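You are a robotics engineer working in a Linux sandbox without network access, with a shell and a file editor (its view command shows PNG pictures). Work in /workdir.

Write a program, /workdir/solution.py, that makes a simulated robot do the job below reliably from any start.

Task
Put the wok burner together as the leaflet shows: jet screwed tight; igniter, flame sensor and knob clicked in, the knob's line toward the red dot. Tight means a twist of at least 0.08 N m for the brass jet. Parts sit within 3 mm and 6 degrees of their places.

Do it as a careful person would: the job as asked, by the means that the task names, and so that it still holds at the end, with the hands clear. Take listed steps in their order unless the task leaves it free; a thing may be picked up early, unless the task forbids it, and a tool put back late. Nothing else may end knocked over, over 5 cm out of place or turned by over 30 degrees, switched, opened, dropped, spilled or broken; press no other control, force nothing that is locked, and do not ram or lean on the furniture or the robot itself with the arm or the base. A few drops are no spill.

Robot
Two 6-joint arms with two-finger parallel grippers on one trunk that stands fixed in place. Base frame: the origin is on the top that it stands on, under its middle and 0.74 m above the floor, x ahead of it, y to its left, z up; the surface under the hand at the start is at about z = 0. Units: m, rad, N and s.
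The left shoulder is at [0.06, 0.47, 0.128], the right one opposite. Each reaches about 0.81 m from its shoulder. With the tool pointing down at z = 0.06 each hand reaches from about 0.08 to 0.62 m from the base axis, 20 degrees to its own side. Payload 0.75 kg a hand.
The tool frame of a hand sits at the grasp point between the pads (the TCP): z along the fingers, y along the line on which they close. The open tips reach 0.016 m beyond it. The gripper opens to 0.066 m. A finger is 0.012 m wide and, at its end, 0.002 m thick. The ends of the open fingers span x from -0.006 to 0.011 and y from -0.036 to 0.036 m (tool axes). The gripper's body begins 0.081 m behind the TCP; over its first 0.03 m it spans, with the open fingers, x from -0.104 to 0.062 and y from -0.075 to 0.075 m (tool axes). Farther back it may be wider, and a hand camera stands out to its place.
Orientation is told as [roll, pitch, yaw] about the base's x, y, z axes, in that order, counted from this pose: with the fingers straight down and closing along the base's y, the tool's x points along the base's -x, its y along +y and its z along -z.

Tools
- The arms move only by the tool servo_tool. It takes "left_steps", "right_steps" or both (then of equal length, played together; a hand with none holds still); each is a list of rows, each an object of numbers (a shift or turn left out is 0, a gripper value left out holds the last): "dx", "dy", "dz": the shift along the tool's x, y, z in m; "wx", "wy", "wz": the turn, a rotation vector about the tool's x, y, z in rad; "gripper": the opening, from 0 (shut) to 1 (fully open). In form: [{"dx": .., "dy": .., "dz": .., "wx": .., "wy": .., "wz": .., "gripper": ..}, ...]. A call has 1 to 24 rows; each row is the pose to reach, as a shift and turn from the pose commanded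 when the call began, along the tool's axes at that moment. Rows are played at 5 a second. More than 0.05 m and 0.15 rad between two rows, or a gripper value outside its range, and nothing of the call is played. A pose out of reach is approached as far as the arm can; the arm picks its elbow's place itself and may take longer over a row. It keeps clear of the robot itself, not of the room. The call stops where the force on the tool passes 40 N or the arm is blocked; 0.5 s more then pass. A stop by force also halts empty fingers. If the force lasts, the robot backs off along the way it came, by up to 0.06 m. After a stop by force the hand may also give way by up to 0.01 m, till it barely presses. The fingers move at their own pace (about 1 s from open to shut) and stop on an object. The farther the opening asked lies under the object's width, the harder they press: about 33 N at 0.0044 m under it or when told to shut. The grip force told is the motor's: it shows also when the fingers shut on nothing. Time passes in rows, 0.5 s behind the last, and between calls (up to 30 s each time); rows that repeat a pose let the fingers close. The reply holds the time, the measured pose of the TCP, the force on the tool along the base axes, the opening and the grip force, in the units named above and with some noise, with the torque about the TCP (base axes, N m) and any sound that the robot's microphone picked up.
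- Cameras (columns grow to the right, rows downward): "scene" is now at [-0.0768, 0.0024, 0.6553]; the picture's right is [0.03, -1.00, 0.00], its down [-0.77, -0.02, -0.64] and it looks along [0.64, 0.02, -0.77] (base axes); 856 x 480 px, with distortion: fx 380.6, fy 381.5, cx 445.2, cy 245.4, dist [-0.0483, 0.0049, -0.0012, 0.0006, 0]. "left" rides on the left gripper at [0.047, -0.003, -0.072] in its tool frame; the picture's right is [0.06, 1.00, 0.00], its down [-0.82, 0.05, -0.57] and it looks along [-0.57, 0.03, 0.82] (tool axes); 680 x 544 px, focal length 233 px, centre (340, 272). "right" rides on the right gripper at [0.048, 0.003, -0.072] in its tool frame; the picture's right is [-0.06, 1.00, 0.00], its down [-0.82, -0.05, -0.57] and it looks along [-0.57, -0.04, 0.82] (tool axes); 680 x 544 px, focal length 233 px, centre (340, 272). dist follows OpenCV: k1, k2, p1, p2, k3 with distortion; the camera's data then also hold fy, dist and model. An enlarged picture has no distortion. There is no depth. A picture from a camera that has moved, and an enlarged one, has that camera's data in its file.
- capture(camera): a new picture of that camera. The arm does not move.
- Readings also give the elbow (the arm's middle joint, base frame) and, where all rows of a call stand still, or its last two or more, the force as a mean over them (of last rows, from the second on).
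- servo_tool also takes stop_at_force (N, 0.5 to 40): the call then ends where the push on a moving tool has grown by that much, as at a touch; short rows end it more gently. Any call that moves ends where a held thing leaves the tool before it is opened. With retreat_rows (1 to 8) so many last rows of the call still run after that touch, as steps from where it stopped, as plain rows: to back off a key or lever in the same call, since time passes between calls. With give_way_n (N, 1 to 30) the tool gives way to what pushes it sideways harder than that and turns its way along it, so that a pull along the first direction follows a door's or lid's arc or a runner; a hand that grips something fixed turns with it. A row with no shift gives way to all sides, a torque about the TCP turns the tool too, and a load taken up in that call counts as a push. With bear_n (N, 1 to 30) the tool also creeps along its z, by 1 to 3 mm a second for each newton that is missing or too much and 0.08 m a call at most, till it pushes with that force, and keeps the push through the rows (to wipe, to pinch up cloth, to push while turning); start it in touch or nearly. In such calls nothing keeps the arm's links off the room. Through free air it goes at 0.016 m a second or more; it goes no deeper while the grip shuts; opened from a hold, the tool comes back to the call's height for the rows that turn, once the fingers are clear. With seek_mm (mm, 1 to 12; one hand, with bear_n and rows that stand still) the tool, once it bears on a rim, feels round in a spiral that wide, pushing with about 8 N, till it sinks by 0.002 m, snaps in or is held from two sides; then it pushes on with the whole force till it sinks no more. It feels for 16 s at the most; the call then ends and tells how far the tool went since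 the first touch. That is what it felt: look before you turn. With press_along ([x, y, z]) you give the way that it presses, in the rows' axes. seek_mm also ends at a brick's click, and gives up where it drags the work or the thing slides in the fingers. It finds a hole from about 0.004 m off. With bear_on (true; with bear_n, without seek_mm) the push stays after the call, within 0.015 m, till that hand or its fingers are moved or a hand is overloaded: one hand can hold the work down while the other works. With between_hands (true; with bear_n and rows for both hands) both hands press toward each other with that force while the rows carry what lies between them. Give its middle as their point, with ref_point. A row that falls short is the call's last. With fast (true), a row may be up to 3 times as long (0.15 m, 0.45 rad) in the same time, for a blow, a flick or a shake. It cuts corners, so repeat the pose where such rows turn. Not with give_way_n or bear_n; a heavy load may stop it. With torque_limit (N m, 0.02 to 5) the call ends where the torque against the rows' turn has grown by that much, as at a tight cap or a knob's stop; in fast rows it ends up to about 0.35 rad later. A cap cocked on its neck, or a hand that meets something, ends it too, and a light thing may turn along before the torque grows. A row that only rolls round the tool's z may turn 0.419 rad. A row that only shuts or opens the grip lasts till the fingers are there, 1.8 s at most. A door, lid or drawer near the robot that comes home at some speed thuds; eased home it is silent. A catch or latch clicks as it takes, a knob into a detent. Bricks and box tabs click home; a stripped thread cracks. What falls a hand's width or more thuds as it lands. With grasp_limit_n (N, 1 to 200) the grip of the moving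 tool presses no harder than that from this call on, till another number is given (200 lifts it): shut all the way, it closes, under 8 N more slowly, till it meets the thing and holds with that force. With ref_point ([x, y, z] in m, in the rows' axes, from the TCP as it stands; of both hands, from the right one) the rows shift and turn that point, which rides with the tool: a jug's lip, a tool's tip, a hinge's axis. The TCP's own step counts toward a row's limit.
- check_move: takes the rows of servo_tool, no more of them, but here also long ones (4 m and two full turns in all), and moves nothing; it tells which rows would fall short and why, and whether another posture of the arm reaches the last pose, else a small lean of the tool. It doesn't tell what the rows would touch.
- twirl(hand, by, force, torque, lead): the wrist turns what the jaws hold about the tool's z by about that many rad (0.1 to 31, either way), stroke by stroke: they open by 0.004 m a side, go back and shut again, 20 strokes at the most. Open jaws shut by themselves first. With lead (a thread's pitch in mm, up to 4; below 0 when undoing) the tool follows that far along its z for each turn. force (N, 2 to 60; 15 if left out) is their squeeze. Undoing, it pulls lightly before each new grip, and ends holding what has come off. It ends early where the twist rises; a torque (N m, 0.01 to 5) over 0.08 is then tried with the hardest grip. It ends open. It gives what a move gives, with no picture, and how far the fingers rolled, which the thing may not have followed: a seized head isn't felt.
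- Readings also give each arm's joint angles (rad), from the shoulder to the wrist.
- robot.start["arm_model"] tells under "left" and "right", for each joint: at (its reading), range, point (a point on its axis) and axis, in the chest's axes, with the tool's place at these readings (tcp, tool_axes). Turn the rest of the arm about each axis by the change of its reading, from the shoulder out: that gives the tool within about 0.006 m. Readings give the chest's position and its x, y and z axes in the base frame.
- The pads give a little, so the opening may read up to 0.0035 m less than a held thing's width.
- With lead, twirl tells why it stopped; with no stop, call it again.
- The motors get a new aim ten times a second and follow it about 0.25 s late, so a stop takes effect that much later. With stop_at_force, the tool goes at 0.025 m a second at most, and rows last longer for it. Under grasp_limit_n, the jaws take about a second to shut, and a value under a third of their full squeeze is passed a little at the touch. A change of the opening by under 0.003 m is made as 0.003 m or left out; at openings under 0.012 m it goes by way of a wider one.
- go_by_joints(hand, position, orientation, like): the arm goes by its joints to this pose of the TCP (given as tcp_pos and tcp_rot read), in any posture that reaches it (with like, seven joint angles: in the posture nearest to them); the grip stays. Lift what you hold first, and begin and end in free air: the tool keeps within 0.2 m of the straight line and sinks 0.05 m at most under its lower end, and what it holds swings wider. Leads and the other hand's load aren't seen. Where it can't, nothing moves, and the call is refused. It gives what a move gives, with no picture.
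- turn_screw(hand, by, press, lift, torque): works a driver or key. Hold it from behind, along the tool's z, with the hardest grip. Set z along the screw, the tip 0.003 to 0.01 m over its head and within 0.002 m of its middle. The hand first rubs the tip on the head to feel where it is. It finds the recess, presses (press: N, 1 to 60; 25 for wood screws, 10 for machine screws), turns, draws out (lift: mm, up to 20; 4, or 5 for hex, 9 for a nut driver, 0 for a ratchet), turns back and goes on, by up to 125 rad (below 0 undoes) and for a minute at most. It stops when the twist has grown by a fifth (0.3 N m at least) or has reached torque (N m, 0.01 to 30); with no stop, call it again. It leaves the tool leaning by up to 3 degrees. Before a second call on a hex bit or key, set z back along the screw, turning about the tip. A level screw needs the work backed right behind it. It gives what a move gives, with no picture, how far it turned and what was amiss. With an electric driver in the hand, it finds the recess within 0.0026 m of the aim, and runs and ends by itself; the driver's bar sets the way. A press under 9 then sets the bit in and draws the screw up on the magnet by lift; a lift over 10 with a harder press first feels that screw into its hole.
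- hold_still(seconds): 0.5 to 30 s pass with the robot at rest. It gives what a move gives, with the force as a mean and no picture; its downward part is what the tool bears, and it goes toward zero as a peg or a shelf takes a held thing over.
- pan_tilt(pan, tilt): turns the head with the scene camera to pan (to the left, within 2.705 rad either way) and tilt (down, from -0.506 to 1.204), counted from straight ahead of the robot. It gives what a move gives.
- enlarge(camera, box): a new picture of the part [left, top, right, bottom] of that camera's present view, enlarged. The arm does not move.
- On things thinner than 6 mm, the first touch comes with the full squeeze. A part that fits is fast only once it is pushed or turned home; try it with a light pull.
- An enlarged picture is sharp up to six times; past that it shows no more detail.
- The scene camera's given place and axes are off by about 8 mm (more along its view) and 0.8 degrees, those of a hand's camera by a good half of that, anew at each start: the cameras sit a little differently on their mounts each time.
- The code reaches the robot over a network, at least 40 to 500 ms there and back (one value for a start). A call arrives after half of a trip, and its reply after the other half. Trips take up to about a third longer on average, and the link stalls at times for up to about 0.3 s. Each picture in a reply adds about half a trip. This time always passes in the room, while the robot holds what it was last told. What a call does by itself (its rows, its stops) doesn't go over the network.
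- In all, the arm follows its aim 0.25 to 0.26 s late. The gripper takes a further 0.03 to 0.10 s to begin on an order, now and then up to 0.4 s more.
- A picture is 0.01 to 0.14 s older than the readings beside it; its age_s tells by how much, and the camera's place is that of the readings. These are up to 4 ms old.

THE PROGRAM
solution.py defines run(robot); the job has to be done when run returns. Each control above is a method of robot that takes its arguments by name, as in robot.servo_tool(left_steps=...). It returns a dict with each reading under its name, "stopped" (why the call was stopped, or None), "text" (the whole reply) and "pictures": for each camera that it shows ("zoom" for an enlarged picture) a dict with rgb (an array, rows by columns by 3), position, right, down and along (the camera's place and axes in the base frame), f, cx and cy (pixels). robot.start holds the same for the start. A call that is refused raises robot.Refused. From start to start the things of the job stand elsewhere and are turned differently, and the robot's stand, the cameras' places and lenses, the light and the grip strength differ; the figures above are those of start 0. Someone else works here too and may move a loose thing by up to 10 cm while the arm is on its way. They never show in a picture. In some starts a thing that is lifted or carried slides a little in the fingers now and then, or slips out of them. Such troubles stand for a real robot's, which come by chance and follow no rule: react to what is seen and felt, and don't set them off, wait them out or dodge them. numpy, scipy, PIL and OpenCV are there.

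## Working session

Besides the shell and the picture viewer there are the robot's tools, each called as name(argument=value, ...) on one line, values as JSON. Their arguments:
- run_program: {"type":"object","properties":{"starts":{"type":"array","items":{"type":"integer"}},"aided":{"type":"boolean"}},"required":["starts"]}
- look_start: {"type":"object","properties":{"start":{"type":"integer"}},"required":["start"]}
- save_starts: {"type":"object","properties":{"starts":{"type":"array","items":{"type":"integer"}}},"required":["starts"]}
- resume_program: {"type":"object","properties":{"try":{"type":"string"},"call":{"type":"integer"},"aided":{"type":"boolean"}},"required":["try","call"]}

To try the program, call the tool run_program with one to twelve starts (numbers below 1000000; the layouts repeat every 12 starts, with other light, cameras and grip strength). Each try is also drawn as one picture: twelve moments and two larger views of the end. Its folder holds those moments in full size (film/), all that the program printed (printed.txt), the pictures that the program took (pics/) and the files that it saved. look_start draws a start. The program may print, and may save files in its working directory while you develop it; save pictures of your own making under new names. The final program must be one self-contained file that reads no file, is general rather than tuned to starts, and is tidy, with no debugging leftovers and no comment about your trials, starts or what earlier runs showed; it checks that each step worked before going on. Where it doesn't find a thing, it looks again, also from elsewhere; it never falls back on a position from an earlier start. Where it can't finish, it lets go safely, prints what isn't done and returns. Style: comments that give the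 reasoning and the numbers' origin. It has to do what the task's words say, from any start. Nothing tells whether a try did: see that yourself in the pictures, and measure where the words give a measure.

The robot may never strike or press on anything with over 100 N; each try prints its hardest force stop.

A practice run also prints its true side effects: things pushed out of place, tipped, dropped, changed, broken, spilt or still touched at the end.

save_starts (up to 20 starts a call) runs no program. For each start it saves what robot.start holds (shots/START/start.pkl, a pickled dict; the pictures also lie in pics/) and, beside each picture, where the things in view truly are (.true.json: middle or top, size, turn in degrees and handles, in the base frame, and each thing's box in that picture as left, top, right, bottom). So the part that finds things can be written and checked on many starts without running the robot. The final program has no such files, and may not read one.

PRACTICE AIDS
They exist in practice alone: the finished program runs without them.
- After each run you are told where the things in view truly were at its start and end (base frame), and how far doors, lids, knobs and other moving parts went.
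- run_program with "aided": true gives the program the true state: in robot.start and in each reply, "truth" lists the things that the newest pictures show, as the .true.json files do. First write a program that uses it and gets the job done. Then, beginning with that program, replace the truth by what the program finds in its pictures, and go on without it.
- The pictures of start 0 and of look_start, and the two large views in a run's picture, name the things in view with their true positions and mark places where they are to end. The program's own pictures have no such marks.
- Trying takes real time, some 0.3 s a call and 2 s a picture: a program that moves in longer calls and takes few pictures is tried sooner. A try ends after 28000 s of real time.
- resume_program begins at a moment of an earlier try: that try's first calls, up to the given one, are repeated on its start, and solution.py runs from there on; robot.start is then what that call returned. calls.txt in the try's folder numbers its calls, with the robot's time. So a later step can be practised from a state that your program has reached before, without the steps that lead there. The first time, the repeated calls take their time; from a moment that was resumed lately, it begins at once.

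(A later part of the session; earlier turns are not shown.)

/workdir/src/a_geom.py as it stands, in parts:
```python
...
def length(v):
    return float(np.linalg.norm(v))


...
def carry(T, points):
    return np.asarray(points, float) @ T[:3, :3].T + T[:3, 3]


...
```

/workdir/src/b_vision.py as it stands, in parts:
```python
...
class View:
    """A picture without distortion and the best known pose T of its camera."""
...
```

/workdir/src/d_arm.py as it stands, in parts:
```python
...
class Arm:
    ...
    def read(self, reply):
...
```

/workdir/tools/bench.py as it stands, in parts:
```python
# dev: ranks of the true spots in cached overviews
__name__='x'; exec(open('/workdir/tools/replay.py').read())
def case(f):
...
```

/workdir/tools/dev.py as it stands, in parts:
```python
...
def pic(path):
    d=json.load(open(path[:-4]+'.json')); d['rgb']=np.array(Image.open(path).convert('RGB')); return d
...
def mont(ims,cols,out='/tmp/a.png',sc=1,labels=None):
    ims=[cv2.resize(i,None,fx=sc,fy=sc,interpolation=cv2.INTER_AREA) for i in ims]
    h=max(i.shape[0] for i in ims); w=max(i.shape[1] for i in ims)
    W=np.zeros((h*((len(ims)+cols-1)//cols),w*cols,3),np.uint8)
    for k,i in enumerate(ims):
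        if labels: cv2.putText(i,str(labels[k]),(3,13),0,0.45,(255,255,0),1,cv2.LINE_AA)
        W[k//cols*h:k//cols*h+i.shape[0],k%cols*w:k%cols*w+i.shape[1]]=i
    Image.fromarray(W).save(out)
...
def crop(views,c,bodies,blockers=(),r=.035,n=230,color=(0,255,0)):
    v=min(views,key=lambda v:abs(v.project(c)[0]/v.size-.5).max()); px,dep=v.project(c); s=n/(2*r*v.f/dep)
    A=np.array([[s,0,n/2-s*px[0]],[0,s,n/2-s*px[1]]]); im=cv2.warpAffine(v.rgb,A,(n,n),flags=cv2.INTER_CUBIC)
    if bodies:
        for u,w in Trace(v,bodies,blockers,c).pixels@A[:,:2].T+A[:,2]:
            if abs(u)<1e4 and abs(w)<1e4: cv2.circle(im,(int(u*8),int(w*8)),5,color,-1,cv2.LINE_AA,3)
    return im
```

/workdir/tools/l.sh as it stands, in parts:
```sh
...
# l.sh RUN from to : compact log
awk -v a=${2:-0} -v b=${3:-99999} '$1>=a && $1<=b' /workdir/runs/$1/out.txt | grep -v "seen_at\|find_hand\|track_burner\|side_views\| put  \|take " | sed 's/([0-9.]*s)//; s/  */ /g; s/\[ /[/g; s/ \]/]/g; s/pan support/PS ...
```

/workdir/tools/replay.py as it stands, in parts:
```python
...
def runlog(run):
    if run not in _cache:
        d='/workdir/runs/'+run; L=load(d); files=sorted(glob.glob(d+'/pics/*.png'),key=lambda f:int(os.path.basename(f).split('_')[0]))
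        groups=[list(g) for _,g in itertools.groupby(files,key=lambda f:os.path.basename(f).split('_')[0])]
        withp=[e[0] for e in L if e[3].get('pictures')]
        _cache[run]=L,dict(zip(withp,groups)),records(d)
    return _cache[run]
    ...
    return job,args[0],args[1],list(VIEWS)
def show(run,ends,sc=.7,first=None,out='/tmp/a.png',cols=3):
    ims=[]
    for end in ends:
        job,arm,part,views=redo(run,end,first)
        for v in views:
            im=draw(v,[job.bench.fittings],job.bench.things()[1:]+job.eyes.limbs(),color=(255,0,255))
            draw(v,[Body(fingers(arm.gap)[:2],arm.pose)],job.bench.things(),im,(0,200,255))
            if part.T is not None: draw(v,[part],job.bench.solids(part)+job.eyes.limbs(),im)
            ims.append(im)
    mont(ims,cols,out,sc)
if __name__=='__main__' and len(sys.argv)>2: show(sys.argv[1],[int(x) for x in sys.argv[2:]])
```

```bash
cd /workdir && cat src/b_vision.py
```

```text
# ----------------------------------------------------------------------------- pictures

DIRECTIONS = 8      # edge directions that are told apart in the coarse search
EDGE = 0.045        # slope of the log colour per pixel at which an edge counts half


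def camera_pose(picture):
    axes = np.c_[picture["right"], picture["down"], picture["along"]]
    return pose(picture["position"], Rotation.from_matrix(axes).as_matrix())


class View:
    """A picture without distortion and the best known pose T of its camera."""

    def __init__(self, picture, T):
        self.rgb, self.f, self.T = np.asarray(picture["rgb"]), picture["f"], T
        # The cameras count from the corner of the first pixel, arrays from its middle.
        self.centre = np.array([picture["cx"], picture["cy"]]) - 0.5
        self.size = np.array(self.rgb.shape[1::-1])
        # In logarithms an edge is as strong in the shade as in the light; the added
        # constant keeps the grain of black areas down.
        self.levels = [np.log(cv2.GaussianBlur(self.rgb.astype(np.float32), (0, 0), 0.8) + 30)]
        self.responses = {}

    @property
    def eye(self):
        return self.T[:3, 3]

    def level(self, k):
        """The picture halved k times."""
        while len(self.levels) <= k:
            self.levels.append(cv2.pyrDown(self.levels[-1]))
        return self.levels[k]

    def project(self, points):
        local = carry(inverse(self.T), points)
        depth = np.maximum(local[..., 2], 1e-4)
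        return self.f * local[..., :2] / depth[..., None] + self.centre, depth

    def rays(self, pixels):
        flat = (np.atleast_2d(pixels) - self.centre) / self.f
        return unit(np.c_[flat, np.ones(len(flat))]) @ self.T[:3, :3].T

    def shows(self, points, margin=3):
        pixels, depth = self.project(points)
        return (depth > 0.02) & ((pixels > margin) & (pixels < self.size - 1 - margin)).all(-1)

    def response(self, k):
        """For each direction a map from 0 to 1: is there an edge with that normal close by?"""
        if k not in self.responses:
            gx, gy = (cv2.Sobel(self.level(k), -1, *d, scale=1 / 8) for d in ((1, 0), (0, 1)))
            xx, yy, xy = (gx * gx).sum(2), (gy * gy).sum(2), (gx * gy).sum(2)
            maps = []
            for angle in np.arange(DIRECTIONS) * 2 * np.pi / DIRECTIONS:
                match = (float(np.cos(angle)) * (xx - yy) + float(np.sin(angle)) * 2 * xy)
                match = (match / (xx + yy + EDGE ** 2)).clip(0) ** 2
                match[[0, -1]], match[:, [0, -1]] = 0, 0
                maps.append(match)
            self.responses[k] = np.array(maps)
        return self.responses[k]


class Lens:
    """Takes whole or enlarged pictures with one camera."""

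    def __init__(self, robot, name):
        self.robot, self.name = robot, name
        self.frame = View(robot.start["pictures"][name], None)

    def shoot(self, T, points=None):
        """With points: enlarged till they just fit, as seen from camera pose T, by six at most."""
        if points is None:
            return self.robot.capture(camera=self.name)["pictures"][self.name]
        self.frame.T, size = T, self.frame.size
        pixels = self.frame.project(points)[0].clip(0, size)
        half = size * np.clip((np.ptp(pixels, axis=0) / size).max(), 1 / 6, 1) / 2
        middle = ((pixels.min(0) + pixels.max(0)) / 2).clip(half, size - half)
        area = np.r_[middle - half, middle + half].round().astype(int).tolist()
        return self.robot.enlarge(camera=self.name, box=area)["pictures"]["zoom"]


class Trace:
    """The edges of some bodies as one view should show them, and how they move in it
    when the bodies move by a twist about the pivot."""

    def __init__(self, view, bodies, blockers, pivot):
        self.view = view
        parts = [body.edges(view.eye) for body in bodies]
        points, tangents, outward = (np.vstack(column) for column in zip(*parts))
        keep = np.flatnonzero(view.shows(points))
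        for body in list(bodies) + list(blockers):
            rays = unit(view.eye - points[keep])
            # Started a little off the surface, or an edge would hide itself.
            starts = points[keep] + 0.3 * MM * rays + 0.05 * MM * outward[keep]
            # The last 35 mm before a hand's camera are its own housing.
            free = np.linalg.norm(view.eye - starts, axis=1) - 35 * MM
            keep = keep[body.cut(starts, rays) > free]
        self.points, self.tangents, self.outward = points[keep], tangents[keep], outward[keep]
        # An edge counts by its length in the picture. An outline nearly always shows;
        # whether a crease does is up to the light.
        lengths = np.linalg.norm(np.cross(self.tangents, unit(self.points - view.eye)), axis=1)
        self.weights = lengths * np.where(self.outward.any(1), 1, 0.35) + 1e-6
        self.place(np.eye(4), pivot)

    def place(self, M, pivot):
        view, points = self.view, carry(M, self.points)
        self.pixels, depth = view.project(points)
        self.scale = view.f / depth
        right, down, along = view.T[:3, :3].T
        flat = (self.pixels - view.centre) / view.f
        by_shift = (np.array([right, down]) - flat[..., None] * along) * self.scale[:, None, None]
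        by_turn = np.cross((points - carry(M, pivot))[:, None], by_shift)
        self.rates = np.concatenate([by_shift, by_turn], axis=2)
        tangents = np.einsum("nij,nj->ni", by_shift, self.tangents @ M[:3, :3].T)
        self.normals = unit(tangents[:, ::-1] * [1, -1])

    def scores(self, twists, grain, most=250):
        """For each twist the share of edge points that land within about grain (m) of an
        edge of their own direction."""
        some = np.linspace(0, len(self.points) - 1, min(most, len(self.points))).astype(int)
        k = int(np.clip(np.round(np.log2(np.median(self.scale) * grain / 1.5)), 0, 4))
        maps = self.view.response(k)
        normals = self.normals[some]
        direction = np.round(np.arctan2(normals[:, 1], normals[:, 0]) / np.pi * DIRECTIONS)
        pixels = self.pixels[some, :, None] + self.rates[some] @ twists.T
        u, v = (pixels / 2 ** k + 0.5).astype(np.int32).transpose(1, 0, 2)
        found = maps[direction.astype(int)[:, None] % DIRECTIONS,
                     v.clip(0, maps.shape[1] - 1), u.clip(0, maps.shape[2] - 1)]
        return self.weights[some] @ found / self.weights[some].sum()

    def measure(self, reach):
        """Looks along each point's normal for the likeliest edge within about reach (m).
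        Gives its offset and the reach in pixels, and its strength from 0 to 1."""
        reach = np.maximum(self.scale * reach, 1.0)
        k = int(np.clip(np.log2(np.median(reach) / 2.5), 0, 3))
        steps = np.arange(-12, 13)
        sideways = self.normals[:, ::-1] * [1, -1]
        strips = []
        for side in (-1.5, 0, 1.5):
            at = ((self.pixels / 2 ** k + side * sideways)[:, None]
                  + steps[:, None] * self.normals[:, None]).astype(np.float32)
            strips.append(cv2.remap(self.view.level(k), at[..., 0], at[..., 1],
                                    cv2.INTER_LINEAR, borderMode=cv2.BORDER_REPLICATE))
        mean = sum(strips) / 3
        across = np.linalg.norm(mean[:, 3:-1] - mean[:, 1:-3], axis=2) / 2
        lengthwise = np.linalg.norm(strips[2] - strips[0], axis=2)[:, 2:-2] / 3
        # The place is taken from the plain values: logarithms would push it to the dark side.
        slope = np.linalg.norm(np.exp(mean[:, 2:]) - np.exp(mean[:, :-2]), axis=2)
        before, here, after = slope[:, :-2], slope[:, 1:-1], slope[:, 2:]
        peak = (here >= before) & (here > after)
        between = 0.5 * (after - before) / np.maximum(2 * here - before - after, 1e-9) * peak
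        offsets = (steps[2:-2] + between) * 2 ** k
        strength = peak * across ** 2 / (across ** 2 + 4 * lengthwise ** 2 + EDGE ** 2)
        best = (strength * np.exp(-0.5 * (offsets / reach[:, None]) ** 2)).argmax(1)
        rows = np.arange(len(best))
        return offsets[rows, best], reach, strength[rows, best]


def spread(shift, tilt, spin=None, axes=np.eye(3)):
    """How unsure a pose is: a matrix that makes twists of unit normal noise."""
    tilt = np.broadcast_to(tilt, 2)
    S = np.zeros((6, 6))
    S[:3, :3] = axes * np.broadcast_to(shift, 3)
    S[3:, 3:] = axes * np.r_[tilt, tilt[0] if spin is None else spin]
    return S


class Fit:
    """Moves some bodies as one until their edges lie on those in the views.

    M is that motion, support the share of the visible edges that were found, and
    cover the covariance of the twist that is left about the pivot."""

    def __init__(self, views, bodies, blockers, pivot, unsure, grain=2 * MM, search=True):
        self.pivot, self.unsure = pivot, unsure
        self.M, self.support, self.count = np.eye(4), 0.0, 0
        self.cover = unsure @ unsure.T
        traces = self.trace(views, bodies, blockers)
        if not traces:
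            return
        starts = self.search(traces, grain) if search else [np.eye(4)]
        tried = [self.refine(traces, M, grain * np.array([1, 0.7, 0.5, 0.3])) for M in starts]
        self.M = max(tried, key=lambda result: result[1])[0]
        self.traces = self.trace(views, bodies, blockers)
        if self.traces:
            reaches = np.geomspace(max(grain / 2, 0.4 * MM), 0.25 * MM, 6)
            self.M, self.support, self.cover = self.refine(self.traces, self.M, reaches)
            self.count = sum(len(trace.points) for trace in self.traces)

    def trace(self, views, bodies, blockers):
        """The edges that show after the motion so far, carried back to before it."""
        moved, back = [body.at(self.M @ body.T) for body in bodies], inverse(self.M)
        traces = [Trace(view, moved, blockers, self.pivot) for view in views]
        for trace in traces:
            trace.points = carry(back, trace.points)
            trace.tangents = trace.tangents @ self.M[:3, :3]
        return [trace for trace in traces if len(trace.points) >= 8]

    def search(self, traces, grain, count=2500, rounds=4, kept=4):
        """Tries random twists, breeds the best, and gives a few that differ."""
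        random = np.random.default_rng(0)
        shares = np.sqrt([len(trace.points) for trace in traces])
        swarm = random.normal(size=(count, 6))
        for k in range(rounds):
            twists = swarm @ self.unsure.T
            coarse = grain * (2 if k < 2 else 1)
            merit = shares @ [trace.scores(twists, coarse) for trace in traces] / shares.sum()
            order = np.argsort(0.002 * (swarm ** 2).sum(1) - merit)
            parents = swarm[order[:40]]
            swarm = np.repeat(parents, count // 80, axis=0)
            swarm = np.r_[parents, swarm + 0.4 * 0.55 ** k * random.normal(size=swarm.shape)]
        moves = np.vstack([trace.rates / trace.scale[:, None, None] for trace in traces])[::5]
        chosen = [np.zeros(6)]
        for twist in twists[order[:150]]:
            if len(chosen) < kept and all(
                    np.sqrt(((moves @ (twist - other)) ** 2).sum(1).mean()) > grain / 2
                    for other in chosen):
                chosen.append(twist)
        return [motion(twist, self.pivot) for twist in chosen]

    def refine(self, traces, M, reaches):
        """Least squares on the distances to the nearest edges, with a shrinking reach."""
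        prior = np.linalg.inv(self.unsure @ self.unsure.T)
        for reach in reaches:
            H, g, found = prior.copy(), -prior @ twist_of(M, self.pivot), []
            for trace in traces:
                trace.place(M, self.pivot)
                offset, pixels, strength = trace.measure(reach)
                found.append(strength * np.exp(-0.5 * (offset / pixels) ** 2))
                J = np.einsum("ni,nij->nj", trace.normals, trace.rates)
                weighted = J.T * (found[-1] * strength / pixels ** 2)
                H, g = H + weighted @ J, g + weighted @ offset
            M = motion(np.linalg.solve(H, g), carry(M, self.pivot)) @ M
        weights = np.concatenate([trace.weights for trace in traces])
        return M, float(np.average(np.concatenate(found), weights=weights)), np.linalg.inv(H)
```

```bash
cd /workdir && cat src/f_plan.py
```

```text
# ----------------------------------------------------------------------------- planning

ROOMS = {12 * MM: 0, 7 * MM: 0.5, 4 * MM: 1.3}      # how much wider than a part the fingers open: cost
BACK = 45 * MM      # from this far back along its fingers the hand looks, comes and leaves
ABOVE = 15 * MM     # a part is lifted this far clear before it travels
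HANDLING = 1.5      # what one more taking or setting down costs, against awkward postures

# G: the hand in the part's frame. gaps: the fingers' opening before and after a carry.
Grip = collections.namedtuple("Grip", "G width cost gaps", defaults=[None])
Leg = collections.namedtuple("Leg", "arm grip start goal")


@functools.lru_cache(None)
def grips(part):
    """All ways to hold a part, with the hand tipped about its closing line in steps. The shut
    hand has to fit, and the open fingers have to come in past the rest of the part."""
    found, body = [], part.at(np.eye(4))
    for rank, (middle, width, ways, bites) in enumerate(part.holds):
        ends = Body(finger_pair(FINGER_END, width + 12)).surface(3 * MM)
        shanks = np.vstack([ends - back * Z for back in np.linspace(0, BACK, 7)])
        shanks = shanks[shanks[:, 2] < -8 * MM]
        for way, tilt, bite in itertools.product(ways, np.arange(-180, 180, 7.5), bites):
            R = tool_axes(way * DEG, tilt * DEG)
            G = pose((middle + bite * R[:, 2]) * MM, R)
            if body.distance(carry(G, hand_cloud(round(width))), MM).min() > -1.5 * MM and (
                    body.distance(carry(G, shanks), 3 * MM).min() > 2.5 * MM):
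                found.append(Grip(G, width * MM, 0.5 * rank + 0.2 * (bites[0] - bite)))
    return found


def alike(part, T):
    """The poses in which the part looks the same as in T."""
    if not part.folds:
        if part.reversible and T[2, 2] < -0.5:
            T = part.about(carry(T, part.middle), T[:3, :3] @ DOWN)
        # Begin with a level closing line, which is the only good one for a lying part.
        T = T @ pose(rotation=turn(Z * bearing(T[2, :3])))
    angles = np.linspace(0, 2 * np.pi, part.folds or 24, False)
    return np.array([T @ pose(rotation=turn(angle * Z)) for angle in angles])


class Planner:
    """Chooses hands, grips, stopovers and ways through the air."""

    def __init__(self, bench, arms, eye):
        self.bench, self.arms, self.eye = bench, arms, eye

    def awkwardness(self, arm, hands, width):
        """A quick cost of many hand poses: infinite out of reach or with a corner in a top."""
        cost = np.full(hands.shape[:-2], np.inf)
        likely = (hands[..., 2, 2] < -0.2) & (abs(hands[..., 2, 1]) < 0.6)
        H = hands[likely]
        if len(H):
            q = arm.joints_for(H)
            value = (arm.chain.discomfort(q) + np.arccos(-H[:, 2, 2].clip(-1)) ** 2
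                     + np.nan_to_num(0.1 * abs(q[:, 3]) + 0.05 * abs(q[:, 5])))
            some = np.flatnonzero(np.isfinite(value))
            solids = finger_pair(FINGER_PAD, round(width / MM)) + PALM
            corners = np.vstack([solid.corners for solid in solids])
            points = corners @ H[some, :3, :3].transpose(0, 2, 1) + H[some, None, :3, 3]
            room = self.bench.tops.distance(points.reshape(-1, 3), MM)
            value[some[(room.reshape(points.shape[:2]) < -0.3 * MM).any(1)]] = np.inf
            cost[likely] = value
        return cost

    def crowding(self, arm, part, T, grip):
        """The cost of how near the open hand comes to other things, at the part, backed off
        and lifted, and the best opening. The wish for room grows from the fingertips back,
        as the hand may be turned a few degrees from where it is thought to be."""
        H, best = T @ grip.G, (np.inf, None)
        poses = [H, H @ pose(-BACK * Z), shifted(H, (self.bench.rim(part, T) + ABOVE) * Z)]
        for room, cost in ROOMS.items():
            if cost >= best[0]:
                break
            gap = min(grip.width + room, OPEN)
            cloud, tight = hand_cloud(round(gap / MM)), []
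            points = np.vstack([carry(hand, cloud) for hand in poses])
            for bodies, least in (([self.bench.tops], 1.5 * MM), (self.bench.obstacles(part), 4 * MM)):
                wish = np.tile(least + np.minimum(-0.12 * cloud[:, 2], 12 * MM), len(poses))
                tight.append(((distances(bodies, points, 18 * MM) + 0.6 * MM) / wish).min())
            if min(tight) > 0.15:
                best = min(best, (cost + 5 * ((1 - np.array(tight)).clip(0) ** 2).sum(), gap))
        if best[1] is None or not arm.reaches(poses):
            return np.inf, None
        hidden = Body(fingers(grip.width) + PALM, H).cut(T[:3, 3], unit([self.eye - T[:3, 3]]))
        return best[0] + 0.7 * np.isfinite(hidden[0]), best[1]

    def stopovers(self, part):
        """Free places to set the part down for a new grip, each with its cost. Near the
        steel top's edge the hand can come in flat, which turning a part over needs."""
        bench = self.bench
        spots = [(x, side * y, z) for side in (1, -1) for x, y, z in (
            (-60, 25, 0), (-122, 45, 0), (-122, 98, 0), (-32, 100, 0), (32, 100, 0),
            (-110, 200, BOARD), (-20, 215, BOARD), (-245, 40, TABLE), (-245, 130, TABLE))]
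        upright = [np.eye(3)] * (0 in part.rests)
        sides, found = lying(part, 31 * DEG) * (np.pi / 2 in part.rests), []
        if part.name == "pan support":      # stands safely only in a slot or rack
            upright, sides = [], sides * int(part.T[2, 2] < 0.5)
            found = [(place, 0.7 * (place.body is bench.stands))
                     for place in bench.free(part, SLOTS, RACKS)]
        for spot, R in itertools.product(spots, upright + sides):
            rise = -((part.skin - part.middle) @ R[2]).min()
            body = bench.stands if spot[2] else bench.fittings
            local = part.about(np.array(spot) * MM + rise * Z, R)
            T = body.T @ local
            if distances(bench.obstacles(part), carry(T, part.skin)).min() > 8 * MM and (
                    bench.level_around(part, carry(T, part.middle))):
                # A part with a mark can be left in several turns; a lying one may roll.
                turns = np.linspace(0, 2 * np.pi / part.folds, 6, False) if (
                    part.folds and R[2, 2] > 0.5) else [0]
                found += [(Place(body, local @ pose(rotation=turn(a * Z))), 0.3 * (1 - R[2, 2]))
                          for a in turns]
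        return found

    def leg(self, part, seat, shunned):
        """The first carry on the cheapest way to the seat. Places and grips make a graph; its
        edges get their slow cost, the crowding, only once a cheapest way runs over them."""
        choices = grips(part)
        G, own = np.array([g.G for g in choices]), np.array([g.cost for g in choices])

        def table(placings, extra):
            hands = placings[:, None] @ G
            return extra + HANDLING + np.hstack(
                [self.awkwardness(arm, hands, choices[0].width) + own / 2 for arm in self.arms])

        def cheapest():
            best = np.inf, None
            for tried in itertools.count():
                least = np.array([t.min(0) for t in tables])
                nodes, ways = np.nonzero(np.isfinite(least))
                graph = sparse.csr_matrix((least[nodes, ways], (nodes, len(tables) + ways)),
                                          (sum(least.shape),) * 2)
                hope, onward = sparse.csgraph.dijkstra(graph, False, 1, True)
                if best[0] <= hope[0] + 0.004 * tried:     # ever less choosy as the search drags on
                    return best
                node, steps = 0, []
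                while node != 1:
                    way, after = onward[node] - len(tables), onward[onward[node]]
                    steps += [(end, tables[end][:, way].argmin(), way) for end in (node, after)]
                    node = after
                for node, k, way in set(steps) - set(gaps):
                    arm, grip = self.arms[way // len(G)], choices[way % len(G)]
                    cost, gaps[node, k, way] = self.crowding(arm, part, places[node][k], grip)
                    tables[node][k, way] += cost
                total = sum(tables[node][k, way] for node, k, way in steps)
                if total < best[0]:
                    best = total, steps

        places = [alike(part, T) for T in (part.T, shifted(seat.T, part.fall * Z))]
        bodies, gaps = [None, seat.body], {}
        tables = [table(placings, 0.0) for placings in places]
        # Each grip that has failed makes its neighbours (within about 25 degrees) much dearer.
        hands = (places[0][:, None] @ G)[..., :3, :3]
        failures = sum((np.tile((hands * H[:3, :3]).sum((2, 3)) > 2.8, 2) for H in shunned), 0)
        tables[0] += 2.5 ** failures - 1
        total, steps = cheapest()
        if total > tables[0].min() + tables[1].min() + 2 * HANDLING:
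            for stopover, extra in self.stopovers(part):
                places.append(alike(part, stopover.T))
                bodies.append(stopover.body)
                tables.append(table(places[-1], extra))
            total, steps = cheapest()
        if steps is None:
            raise Trouble(f"no hand can bring the {part.name} to its place")
        self.debug = total, len(gaps), [(n, self.arms[w // len(G)].name, places[n][k], choices[w % len(G)], tables[n][k, w]) for n, k, w in steps]
        (_, first, way), (node, second, _) = steps[:2]
        goal = Place(bodies[node], inverse(bodies[node].T) @ places[node][second])
        grip = choices[way % len(G)]._replace(gaps=[gaps[step] for step in steps[:2]])
        return Leg(self.arms[way // len(G)], grip, places[0][first], goal)

    def lookout(self, points, part):
        """An arm and a pose of its hand from which its camera sees most of these points,
        with a wide berth to all that is known."""
        best, middle = (np.inf, None, None), points.mean(0)
        bodies, cloud = [self.bench.tops, *self.bench.obstacles()], hand_cloud(round(OPEN / MM))[::3]
        for arm, yaw, lean, back in itertools.product(
                self.arms, range(-135, 180, 45), (0, 20, 40), (0.07, 0.1, 0.14)):
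            H = pose(middle, tool_axes(yaw * DEG, lean * DEG)) @ pose(-back * Z)
            cost = self.awkwardness(arm, H[None], OPEN)[0] + 10 * back + length(
                middle - arm.chain.shoulder)
            if cost < best[0] and distances(bodies, carry(H, cloud)).min() > 20 * MM:
                rays = unit((H @ arm.eye)[:3, 3] - points)
                cost += 8 * np.isfinite(first_cut(self.bench.solids(part), points + MM * Z, rays)).mean()
                best = (cost, arm, H) if cost < best[0] else best
        if best[1] is None:
            raise Trouble(f"no hand can look at {middle.round(3)}")
        return best[1:]

    def route(self, arm, T, gap, least=-0.5):
        """Joint angles on a free way to pose T, no higher than need be, in case the load
        should slip out. least: the share of the wished room that may be lacking, below zero."""
        cloud = hand_cloud(round(gap / MM))[::2]
        if arm.part:
            cloud = np.vstack([cloud, carry(inverse(arm.grip.G), sample(arm.part.skin, 150))])
        bodies = [self.bench.tops, *self.bench.obstacles(arm.part)]
        berth = ABOVE if arm.part else 2 * ABOVE

        def ease(corners, arriving=True):
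            path = [corners[0], *arm.swing(corners, 0.4)]
            points = np.vstack([carry(arm.pose_at(q), cloud) for q in path])
            room = distances(bodies, points, berth).reshape(len(path), -1).min(1)
            way = 0.05 * np.cumsum([0] + [length(b - a) for a, b in zip(path, path[1:])])
            # Near its ends the way can have no more room than they have.
            wish = np.minimum(room[0] + way, room[-1] + way[-1] - way if arriving else berth)
            wish = wish.clip(None, berth)
            return min(((room - wish + 2 * MM) / wish.clip(4 * MM)).min(), 0)

        def raised(H, aside, height):
            return arm.solve(shifted(H, aside + max(height - H[2, 3], 0) * Z), 0.7)

        def way_up(H, aside, height):
            return [raised(H, aside, H[2, 3]), raised(H, aside, height)]

        def best(options, merit):
            """The first option that lacks nothing, or else the one that lacks least."""
            found = -np.inf, options[0]
            for option in options:
                with contextlib.suppress(Trouble):
                    found = max(found, (merit(option), option), key=lambda entry: entry[0])
                if found[0] == 0:
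                    break
            return found

        def corners(rise, pull):
            out, back = (way_up(H, aside, low + rise) for (H, _), aside in zip(ends, asides))
            middle = arm.pose_at((out[1] + back[1]) / 2)
            inward = heading(bearing(arm.chain.shoulder - middle[:3, 3]))
            return [arm.q, *out, raised(middle, pull * inward, low + rise), *back[::-1], ends[1][1]]

        ends = [(arm.pose, arm.q), (T, arm.solve(T))]
        low = min(arm.pose[2, 3], T[2, 3])
        # From under something that overhangs, the hand first moves aside.
        steps = [0 * Z] + [r * MM * heading(k * 45 * DEG) for r in (20, 40, 65) for k in range(8)]
        asides = [best(steps, lambda aside: ease([q, *way_up(H, aside, H[2, 3] + 0.08)], False))[1]
                  for H, q in ends]
        shapes = sorted(itertools.product(np.arange(0, 0.2, 0.02), (0, 0.05, 0.1, 0.17)), key=sum)
        lack, shape = best(shapes, lambda shape: ease(corners(*shape)))
        if lack < least:
            raise Trouble(f"the {arm.name} hand has no free way to {T[:3, 3].round(3)}")
        return arm.swing(corners(*shape))
```

```bash
cd /workdir && cat tools/hooks.py; ls runs/032_start186 runs/032_start186/film; grep -n "^def \|^class \|    def " src/a_geom.py src/d_arm.py | cut -d: -f3- | tr -s ' ' | tr '\n' ';'
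```

```text
# dev only: logs what the job sees and does
import time, traceback
from devlog import Logged
cv2.setNumThreads(1)
class Stop(BaseException): pass
D=type('D',(),{})(); D.out=None; D.job=None; D.rec=None; D.t0=time.time(); D.fits=[]; D.maxtrouble=99; D.troubles=0
def say(*a):
    print('%4d %5.0f'%(D.robot.n,D.robot.t),*a,file=D.out,flush=True)
def truth_of(part):
    ts=[t for t in (D.robot.truth or []) if kind_of(t['name'])==kind_of(part.name)]
    return min(ts,key=lambda t:length(t['centre']-part.centre)) if ts and part.T is not None else None
def vs_truth(part):
    t=truth_of(part)
    if not t or D.base is None: return ''
    e=(part.centre-D.job.eyes.bench.stands.T[:3,3])-(t['centre']-D.base)
    return 'ERR %s tilt %.0f/%d'%((e/MM).round(1),angle_between(part.T[:3,2],Z)/DEG,t['tilt'])
def badly(part):
    t=truth_of(part)
    return t and D.base is not None and length((part.centre-D.job.eyes.bench.stands.T[:3,3])-(t['centre']-D.base))>7*MM or t and abs(angle_between(part.T[:3,2],Z)/DEG-t['tilt'])>12 and not part.reversible
def snapshot(job):
    b=job.eyes.bench
    return dict(burner=b.burner,board=b.stands.T,parts=[(p.T,p.seat and p.seat.local) for p in b.parts],head=job.eyes.head,base=D.base,
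      arms=[dict({k:copy.deepcopy(v) for k,v in a.__dict__.items() if k in('q','gap','tips','aim','ways','mount','eye','parked')},errors=(a.errors.mean.copy(),a.errors.cover.copy()),lag=(a.lag.weights.mean.copy(),a.lag.weights.cover.copy()),part=a.part and b.parts.index(a.part),grip=a.grip and tuple(a.grip)) for a in job.arms])
def restore(job,s):
    e=job.eyes; b=job.bench=e.bench=Bench(s['board'],[a.foot for a in job.arms]); b.move_burner(s['burner']); e.head=s['head']; D.base=s['base']
    for p,(T,seat) in zip(b.parts,s['parts']): p.T,p.seat=T,None if seat is None else Place(b.fittings,seat)
    for a,d in zip(job.arms,s['arms']):
        d=copy.deepcopy(d); d.pop('command',0); a.errors.mean,a.errors.cover=d.pop('errors'); a.lag.weights.mean,a.lag.weights.cover=d.pop('lag')
        k,g=d.pop('part'),d.pop('grip'); a.part=None if k is None else b.parts[k]; a.grip=g and Grip(*g); a.__dict__.update(d)
    job.planner=Planner(b,job.arms,e.head[:3,3])
def hook(cls,name,after,snap=False):
    f=getattr(cls,name)
    def g(self,*a,**k):
        n0=len(D.fits); t0=time.process_time(); D.n0=n=D.robot.n; before=snap and snapshot(D.job); r=None; err=''
        try: r=f(self,*a,**k); return r
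        except Trouble as e: err=' !!'+str(e); raise
        finally:
            try:
                msg=after(self,r,*a)
                if msg is not None: say(name,msg,' '.join('%.2f/%d'%x for x in D.fits[n0:][-6:]),'(%.1fs)'%(time.process_time()-t0),err)
                if snap and D.rec:
                    P=D.job.bench.parts
                    pickle.dump((n,D.robot.n,name,[('arm',x.name) if isinstance(x,Arm) else ('part',P.index(x)) if isinstance(x,Part) else None if isinstance(x,(Leg,list,Place)) else x for x in a],before,snapshot(D.job)),D.rec); D.rec.flush()
            except Exception as e: say(name,'hook failed',repr(e),err)
    setattr(cls,name,g)
_fi=Fit.__init__
def _fit(self,*a,**k): _fi(self,*a,**k); D.fits.append((self.support,self.count))
Fit.__init__=_fit
def rel(T): return (carry(inverse(D.job.eyes.bench.burner),T[:3,3])/MM).round(1)
def legtext(P,leg,part,*a):
    if leg is None: return part.name
    tot,n,st=P.debug; out=''
    for k,(node,h,Tp,g,c) in enumerate(st):
        H=Tp@g.G
        if k%2==0: out+=' | %s th%.0f'%(h[0].upper(),np.arctan2(-g.G[2,0],-g.G[2,2])/DEG)
        out+=' %s[lean%.0f c%.1f]'%('' if node<2 or k%2==0 else rel(Tp).round(),np.sign(-H[2,0])*np.arccos(np.clip(-H[2,2],-1,1))/DEG,c-HANDLING)
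    return '%s n%d tot %.1f room %s%s'%(part.name,n,tot,((np.array(leg.grip.gaps)-leg.grip.width)/MM).round(),out)
_sa=Arm.seen_at
def _seen(self,T,cover):
    p=self.pose; _sa(self,T,cover); say('   seen_at',self.name,tw(twist_between(p,T)).round(1),'left',tw(twist_between(self.pose,T)).round(1))
Arm.seen_at=_seen
def extra(arm):
    t=[l for l in arm.reply['text'].split('\n') if l.strip() and not l.startswith(('t:','left','right','chest','head pan','stops so far'))]
    return 'F%s gap %.1f %s'%(arm.reply[arm.name+'_ft_force'],arm.gap/MM,' '.join(t))
def parttext(e,r,arm,part,*a):
    if part.T is None: return part.name+' none'
    return '%s %s at %s tilt %.1f yaw %.1f %s'%(arm.name,part.name,rel(part.T),angle_between(part.T[:3,2],Z)/DEG,wrap(bearing(part.T[:3,0])-bearing(e.bench.burner[:3,0]))/DEG,vs_truth(part))+(' inhand %s'%tw(twist_between(inverse(D.leg.grip.G),inverse(arm.grip.G))).round(1) if arm.part and D.leg else '')
def _leg(P,leg,*a): D.leg=leg; return legtext(P,leg,*a)
D.leg=None
hook(Planner,'leg',_leg)
hook(Eyes,'find_burner',lambda e,r,*a:str(r[:3,3]))
hook(Eyes,'find_fingers',lambda e,r,arm,*a:str(tw(twist_between(inverse(arm.tips)@arm.mount,arm.eye))))
hook(Eyes,'track_burner',lambda e,r,*a:str(tw(twist_between(e.bench.stands.T,e.bench.burner)).round(1)))
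hook(Eyes,'side_views',lambda e,r,*a:str(len(r)))
def _put(*a):
    if D.robot.n>getattr(D,"limit",2500): raise Stop()
    return ''
hook(Job,'put',_put)
hook(Eyes,'find_hand',lambda e,r,*a:str(r))
hook(Eyes,'survey',lambda e,r,*a:'; '.join('%s%s %s'%(p.name,'' if p.sure else '?','NONE' if p.T is None else vs_truth(p)) for p in e.bench.parts if p.seat is None and (p.T is None or badly(p) or not p.sure)))
hook(Eyes,'inspect',parttext,True); hook(Eyes,'measure',parttext,True)
for _n in('move','feel','approach'): hook(Arm,_n,lambda a,r,T,*x:'%s miss %s %s'%(a.name,tw(twist_between(T,a.pose)).round(1),extra(a)))
hook(Arm,'jaws',lambda a,r,*x:extra(a)); hook(Arm,'push',lambda a,r,f:'%.0f %s %s'%(length(f),rel(a.pose),extra(a)) if f.any() else None)
hook(Job,'travel',lambda j,r,a,T,*x:'%s miss %s'%(a.name,tw(twist_between(T,a.pose)).round(1)))
hook(Arm,'roll',lambda a,r,*x:'%s q6 %.2f tq %s gf %s %s %s'%(r,a.q[5],a.reply[a.name+'_torque'],a.reply[a.name+'_gripper_force'],rel(pose(a.roll_axis())),extra(a)))
hook(Job,'take',lambda j,r,p,*x:p.name,True)
hook(Job,'install',lambda j,r,p,*x:'======== %s %s wall %.0f'%(p.name,'DONE' if p.seat is not None else 'FAILED',time.time()-D.t0),True)
_rec=Job.recover
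def _recover(self,*a):
    if sys.exc_info()[0]: D.troubles+=1; say('RECOVER',traceback.format_exc(limit=0).strip())
    if D.troubles>D.maxtrouble: raise Stop()
    _rec(self,*a)
Job.recover=_recover
def records(d):
    out=[]
    with open(d+'/rec.pkl','rb') as f:
        while True:
            try: out.append(pickle.load(f))
            except Exception: return out
def devjob(robot,resume=None):
    D.robot=robot=Logged(robot); D.out=open('out.txt','w'); D.rec=open('rec.pkl','wb'); D.t0=time.time()
    if resume:
        d='/workdir/runs/'+resume[0]; robot.start=dict(load(d)[0][3],pictures={c:pic(d+'/pics/000_%s.png'%c) for c in('scene','left','right')})
    B=[t for t in robot.start.get('truth',[]) if 'base' in t['name']]
    D.base=np.array(B[0]['centre'])+.0125*heading((B[0]['yaw']+90)*DEG)+[0,0,.013] if B else None
    D.job=job=Job(robot)
    if resume: restore(job,[r for r in records(d) if r[0]==resume[1]][-1][4])
    return job
runs/032_start186:
calls.txt
film
film.png
log.pkl
out.txt
pics
printed.txt
rec.pkl
solution.py

runs/032_start186/film:
00_0s.png
01_68s.png
02_161s.png
03_318s.png
04_619s.png
05_849s.png
06_1307s.png
07_1800s.png
08_2331s.png
09_2724s.png
10_3179s.png
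11_3676s.png
def unit(v):;def length(v):;def angle_between(a, b):;def wrap(angle, period=2 * np.pi):;def heading(angle):;def bearing(v):;def turn(vector):;def turn_vector(matrix):;def turn_onto(a, b):;def around(centre, radius):;def sample(points, count):;def pose(position=(0, 0, 0), rotation=np.eye(3)):;def inverse(T):;def carry(T, points):;def shifted(T, shift):;def levelled(T, height):;def motion(twist, pivot):;def twist_of(M, pivot):;def twist_between(A, B):;class Turned:; def __init__(self, profile, at=(0, 0)):; def edges(self, eye, spacing):; def cut(self, origins, rays):; def distance(self, points):; def surface(self, spacing):;class Block:; def __init__(self, corners, creases=True):; def edges(self, eye, spacing):; def cut(self, origins, rays):; def distance(self, points):; def surface(self, spacing):;def box(xs, ys, zs, angle=0.0, **kind):;class Body:; def __init__(self, solids, T=None, spacing=1.5 * MM):; def at(self, T):; def surface(self, spacing):; def edges(self, eye):; def cut(self, origins, rays):; def distance(self, points, limit):;def first_cut(bodies, origins, rays):;def distances(bodies, points, limit=0.05):;class Trouble(Exception):;class Stopped(Trouble):;class Lost(Exception):;def tool_axes(yaw, lean=0.0):;class Chain:; def __init__(self, start, name):; def links(self, q):; def forward(self, q):; def jacobian(self, q, point):; def gravity(self, q):; def solve(self, poses):; def about(axis, angles):; def swing(axis, a, b):; def undo(R, v):; def discomfort(self, q, least=0.3):;class Estimate:; def __init__(self, mean, deviation):; def learn(self, rows, values, noise):;class Lag:; def __init__(self):; def terms(own, load, ways):; def lead(self, own, load, ways):; def learn(self, q, own, load, ways, leads, noise, slid):;class Arm:; def __init__(self, robot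, name):; def read(self, reply):; def view(self, points=None):; def error_terms(self, q):; def correction(self, q):; def pose_at(self, q):; def pose(self):; def doubt(self):; def seen_at(self, T, cover):; def joints_for(self, poses):; def solve(self, T, leeway=6 * DEG):; def reaches(self, poses):; def fingers(self):; def limbs(self):; def call(self, control, aim, **arguments):; def part_with(self):; def command(self):; def row(self, aim):; def may_go(self, T):; def send(self, aims, gap=None, when=0, **options):; def jump(self, aim):; def torques(self, q):; def leading(self, path):; def follow(self, path, gap=None, when=0):; def step(self, q):; def near(self, T):; def move(self, T):; def feel(self, T, step=2 * MM):; def approach(self, T, back, within, attempts=4):; def push(self, force, **options):; def jaws(self, gap, force=200):; def swing(self, corners, pace=0.95):; def rolled(self, q, angle):; def roll(self, angle, torque):; def roll_axis(self):;
```

```bash
cd /workdir && sed -n '/^class Block/,$p' src/a_geom.py; cat tools/devlog.py; ls -la runs/032_start186/pics | head -5; du -sh runs; df -h /workdir | tail -1
```

```text
class Block:
    """The convex hull of some corners (mm)."""

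    def __init__(self, corners, creases=True):
        self.corners = np.array(corners, float) * MM
        hull = ConvexHull(self.corners)
        self.planes = np.unique(hull.equations.round(7), axis=0)
        self.middle = self.corners.mean(0)
        self.reach = np.linalg.norm(self.corners - self.middle, axis=1).max()
        self.triangles = self.corners[hull.simplices]
        self.lines = []
        for i, neighbours in enumerate(hull.neighbors):
            for k, j in enumerate(neighbours):
                one, two = hull.equations[[i, j], :3]
                if i < j and one @ two < 0.99999:
                    p, q = self.corners[np.delete(hull.simplices[i], k)]
                    self.lines.append((p, q, one, two, creases and one @ two < CREASE))

    def edges(self, eye, spacing):
        found = []
        for p, q, one, two, sharp in self.lines:
            facing = int(one @ (eye - p) > 0) + int(two @ (eye - p) > 0)
            count = int(length(q - p) / spacing + 0.5)
            if count and (facing == 1 or (facing == 2 and sharp)):
                share = (np.arange(count)[:, None] + 0.5) / count
                found.append((p + share * (q - p), unit(q - p) + 0 * share,
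                              (one + two) * (facing == 1) + 0 * share))
        return found

    def cut(self, origins, rays):
        rate = rays @ self.planes[:, :3].T + 1e-15
        t = -(origins @ self.planes[:, :3].T + self.planes[:, 3]) / rate
        enter = np.where(rate < 0, t, 0).max(1).clip(0)
        leave = np.where(rate > 0, t, np.inf).min(1)
        return np.where(enter < leave, enter, np.inf)

    def distance(self, points):
        return (points @ self.planes[:, :3].T + self.planes[:, 3]).max(1)

    def surface(self, spacing):
        points = [self.corners]
        points += [np.linspace(p, q, int(length(q - p) / spacing) + 2) for p, q, *_ in self.lines]
        for triangle in self.triangles:
            n = int(np.ptp(triangle, axis=0).max() / spacing) + 1
            shares = [(i, j, n - i - j) for i in range(n + 1) for j in range(n + 1 - i)]
            points.append(np.array(shares) @ triangle / n)
        points = np.vstack(points)
        first = np.unique((points / spacing).round(), axis=0, return_index=True)[1]
        return points[np.union1d(first, np.arange(len(self.corners)))]


def box(xs, ys, zs, angle=0.0, **kind):
    return Block(np.array(list(itertools.product(xs, ys, zs))) @ turn(angle * Z).T, **kind)


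class Body:
    """Solids that move as one, and where they are."""

    def __init__(self, solids, T=None, spacing=1.5 * MM):
        self.solids, self.T, self.spacing = solids, T, spacing
        self.middles = np.array([solid.middle for solid in solids])
        self.reaches = np.array([solid.reach for solid in solids])

    def at(self, T):
        twin = copy.copy(self)
        twin.T = T
        return twin

    def surface(self, spacing):
        return np.vstack([solid.surface(spacing) for solid in self.solids])

    def edges(self, eye):
        eye = carry(inverse(self.T), eye)
        found = [e for solid in self.solids for e in solid.edges(eye, self.spacing)]
        points, tangents, outward = (np.vstack(column) for column in zip(*found))
        R = self.T[:3, :3]
        return carry(self.T, points), tangents @ R.T, outward @ R.T

    def cut(self, origins, rays):
        """For unit rays: the distance to the first surface."""
        origins, rays = carry(inverse(self.T), origins) + 0 * rays, rays @ self.T[:3, :3]
        along = (self.middles @ rays.T - (origins * rays).sum(1)).clip(0)
        passes = cdist(self.middles, origins, "sqeuclidean") - along ** 2
        near = passes <= 1.01 * self.reaches[:, None] ** 2
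        first = np.full(len(rays), np.inf)
        for k in np.flatnonzero(near.any(1)):
            some = near[k]
            first[some] = np.minimum(first[some], self.solids[k].cut(origins[some], rays[some]))
        return first

    def distance(self, points, limit):
        """Distance of each point from the body, as far as it is under the limit."""
        points = carry(inverse(self.T), points)
        near = cdist(self.middles, points) < self.reaches[:, None] + limit
        least = np.full(len(points), limit)
        for k in np.flatnonzero(near.any(1)):
            some = near[k]
            least[some] = np.minimum(least[some], self.solids[k].distance(points[some]))
        return least


def first_cut(bodies, origins, rays):
    return np.min([body.cut(origins, rays) for body in bodies], axis=0)


def distances(bodies, points, limit=0.05):
    return np.min([body.distance(points, limit) for body in bodies], axis=0)
import pickle, time
class Logged:
    """dev only: records every call"""
    def __init__(s,robot):
        s.r=robot; s.start=robot.start; s.Refused=robot.Refused; s.n=0; s.t=0
        s.f=open('log.pkl','wb'); s.rec('start',{},robot.start); s.last=robot.start; s.truth=robot.start.get('truth')
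    def rec(s,name,kw,r):
        d={k:v for k,v in r.items() if k!='pictures'}
        d['pictures']={c:{a:b for a,b in p.items() if a!='rgb'} for c,p in r.get('pictures',{}).items()}
        pickle.dump((s.n,name,kw,d),s.f); s.f.flush()
    def __getattr__(s,name):
        def f(**kw):
            s.n+=1
            try: r=getattr(s.r,name)(**kw)
            except s.Refused as e:
                s.rec(name,kw,{'text':'REFUSED '+str(e),'stopped':'refused'}); raise
            s.rec(name,kw,r); s.last=r; s.t=r.get('t',s.t)
            if r.get('truth'): s.truth=r['truth']
            return r
        return f
def load(d):
    out=[]
    with open(d+'/log.pkl','rb') as f:
        while True:
            try: out.append(pickle.load(f))
            except Exception: break
    return out
total 700444
drwxr-xr-x 2 agent agent  86016 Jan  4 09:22 .
drwxr-xr-x 4 agent agent   4096 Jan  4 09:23 ..
-rw-r--r-- 1 agent agent    197 Jan  1  1970 000_left.json
-rw-r--r-- 1 agent agent 476171 Jan  1  1970 000_left.png
14G	runs
/dev/vda        252G   16G   66G  20% /
```

```bash
cd /workdir && cat > /tmp/drops.py <<'E'
exec(open('/workdir/tools/replay.py').read().replace("__name__=='__main__'","0"))
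import re
ims=[];labels=[];cases=[]
for d in sorted(glob.glob('runs/032*')):
    run=os.path.basename(d); L,files,recs=runlog(run)
    for line in open(d+'/out.txt'):
        if 'RECOVER' in line and 'support' in line and ('DROPPED' in line or 'slipped' in line):
            n=int(line.split()[0])
            # next overview: six scene zooms in a row
            m=next(k for k in range(n,len(L)-6) if all(L[k+j][1]=='enlarge' and L[k+j][2]['camera']=='scene' for j in range(6)))
            rec=[r for r in recs if r[1]<=n and r[2] in('take','measure')][-1]
            k=[x[1] for x in rec[3] if isinstance(x,tuple) and x[0]=='part'][0]
            s=rec[5]; T=s['parts'][k][0]
            tr={}
            for j in range(6):
                for t in L[m+j][3].get('truth',[]): tr[t['name']+str(np.round(t['centre'],3))]=t
            ts=[t for t in tr.values() if 'support' in t['name']]
            off=s['board'][:3,3]-s['base']
            t=min(ts,key=lambda t:length((t['centre']+off-carry(T,np.array([-25,0,39])*MM))[:2]))
            c=t['centre']+off
            views=[View(pic(files[m+j][0]),s['head']) for j in range(6)]
            ims.append(crop(views,c,[],r=.085,n=300)); labels.append('%d: %s %d t%d'%(len(cases),run[-3:],n,t['tilt']))
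            cases.append((run,n,m,k,t,c))
print(t)
pickle.dump(cases,open('/tmp/dropcases.pkl','wb'))
mont(ims,6,'/tmp/a.png',1,labels)
E
python3 /tmp/drops.py
```

```text
{'name': 'black pan support arm', 'centre': [0.417, -0.198, 0.023], 'size': [0.074, 0.01, 0.078], 'yaw': 3.0, 'tilt': 54, 'foot_top_z': [-0.03, 0.076]}
```

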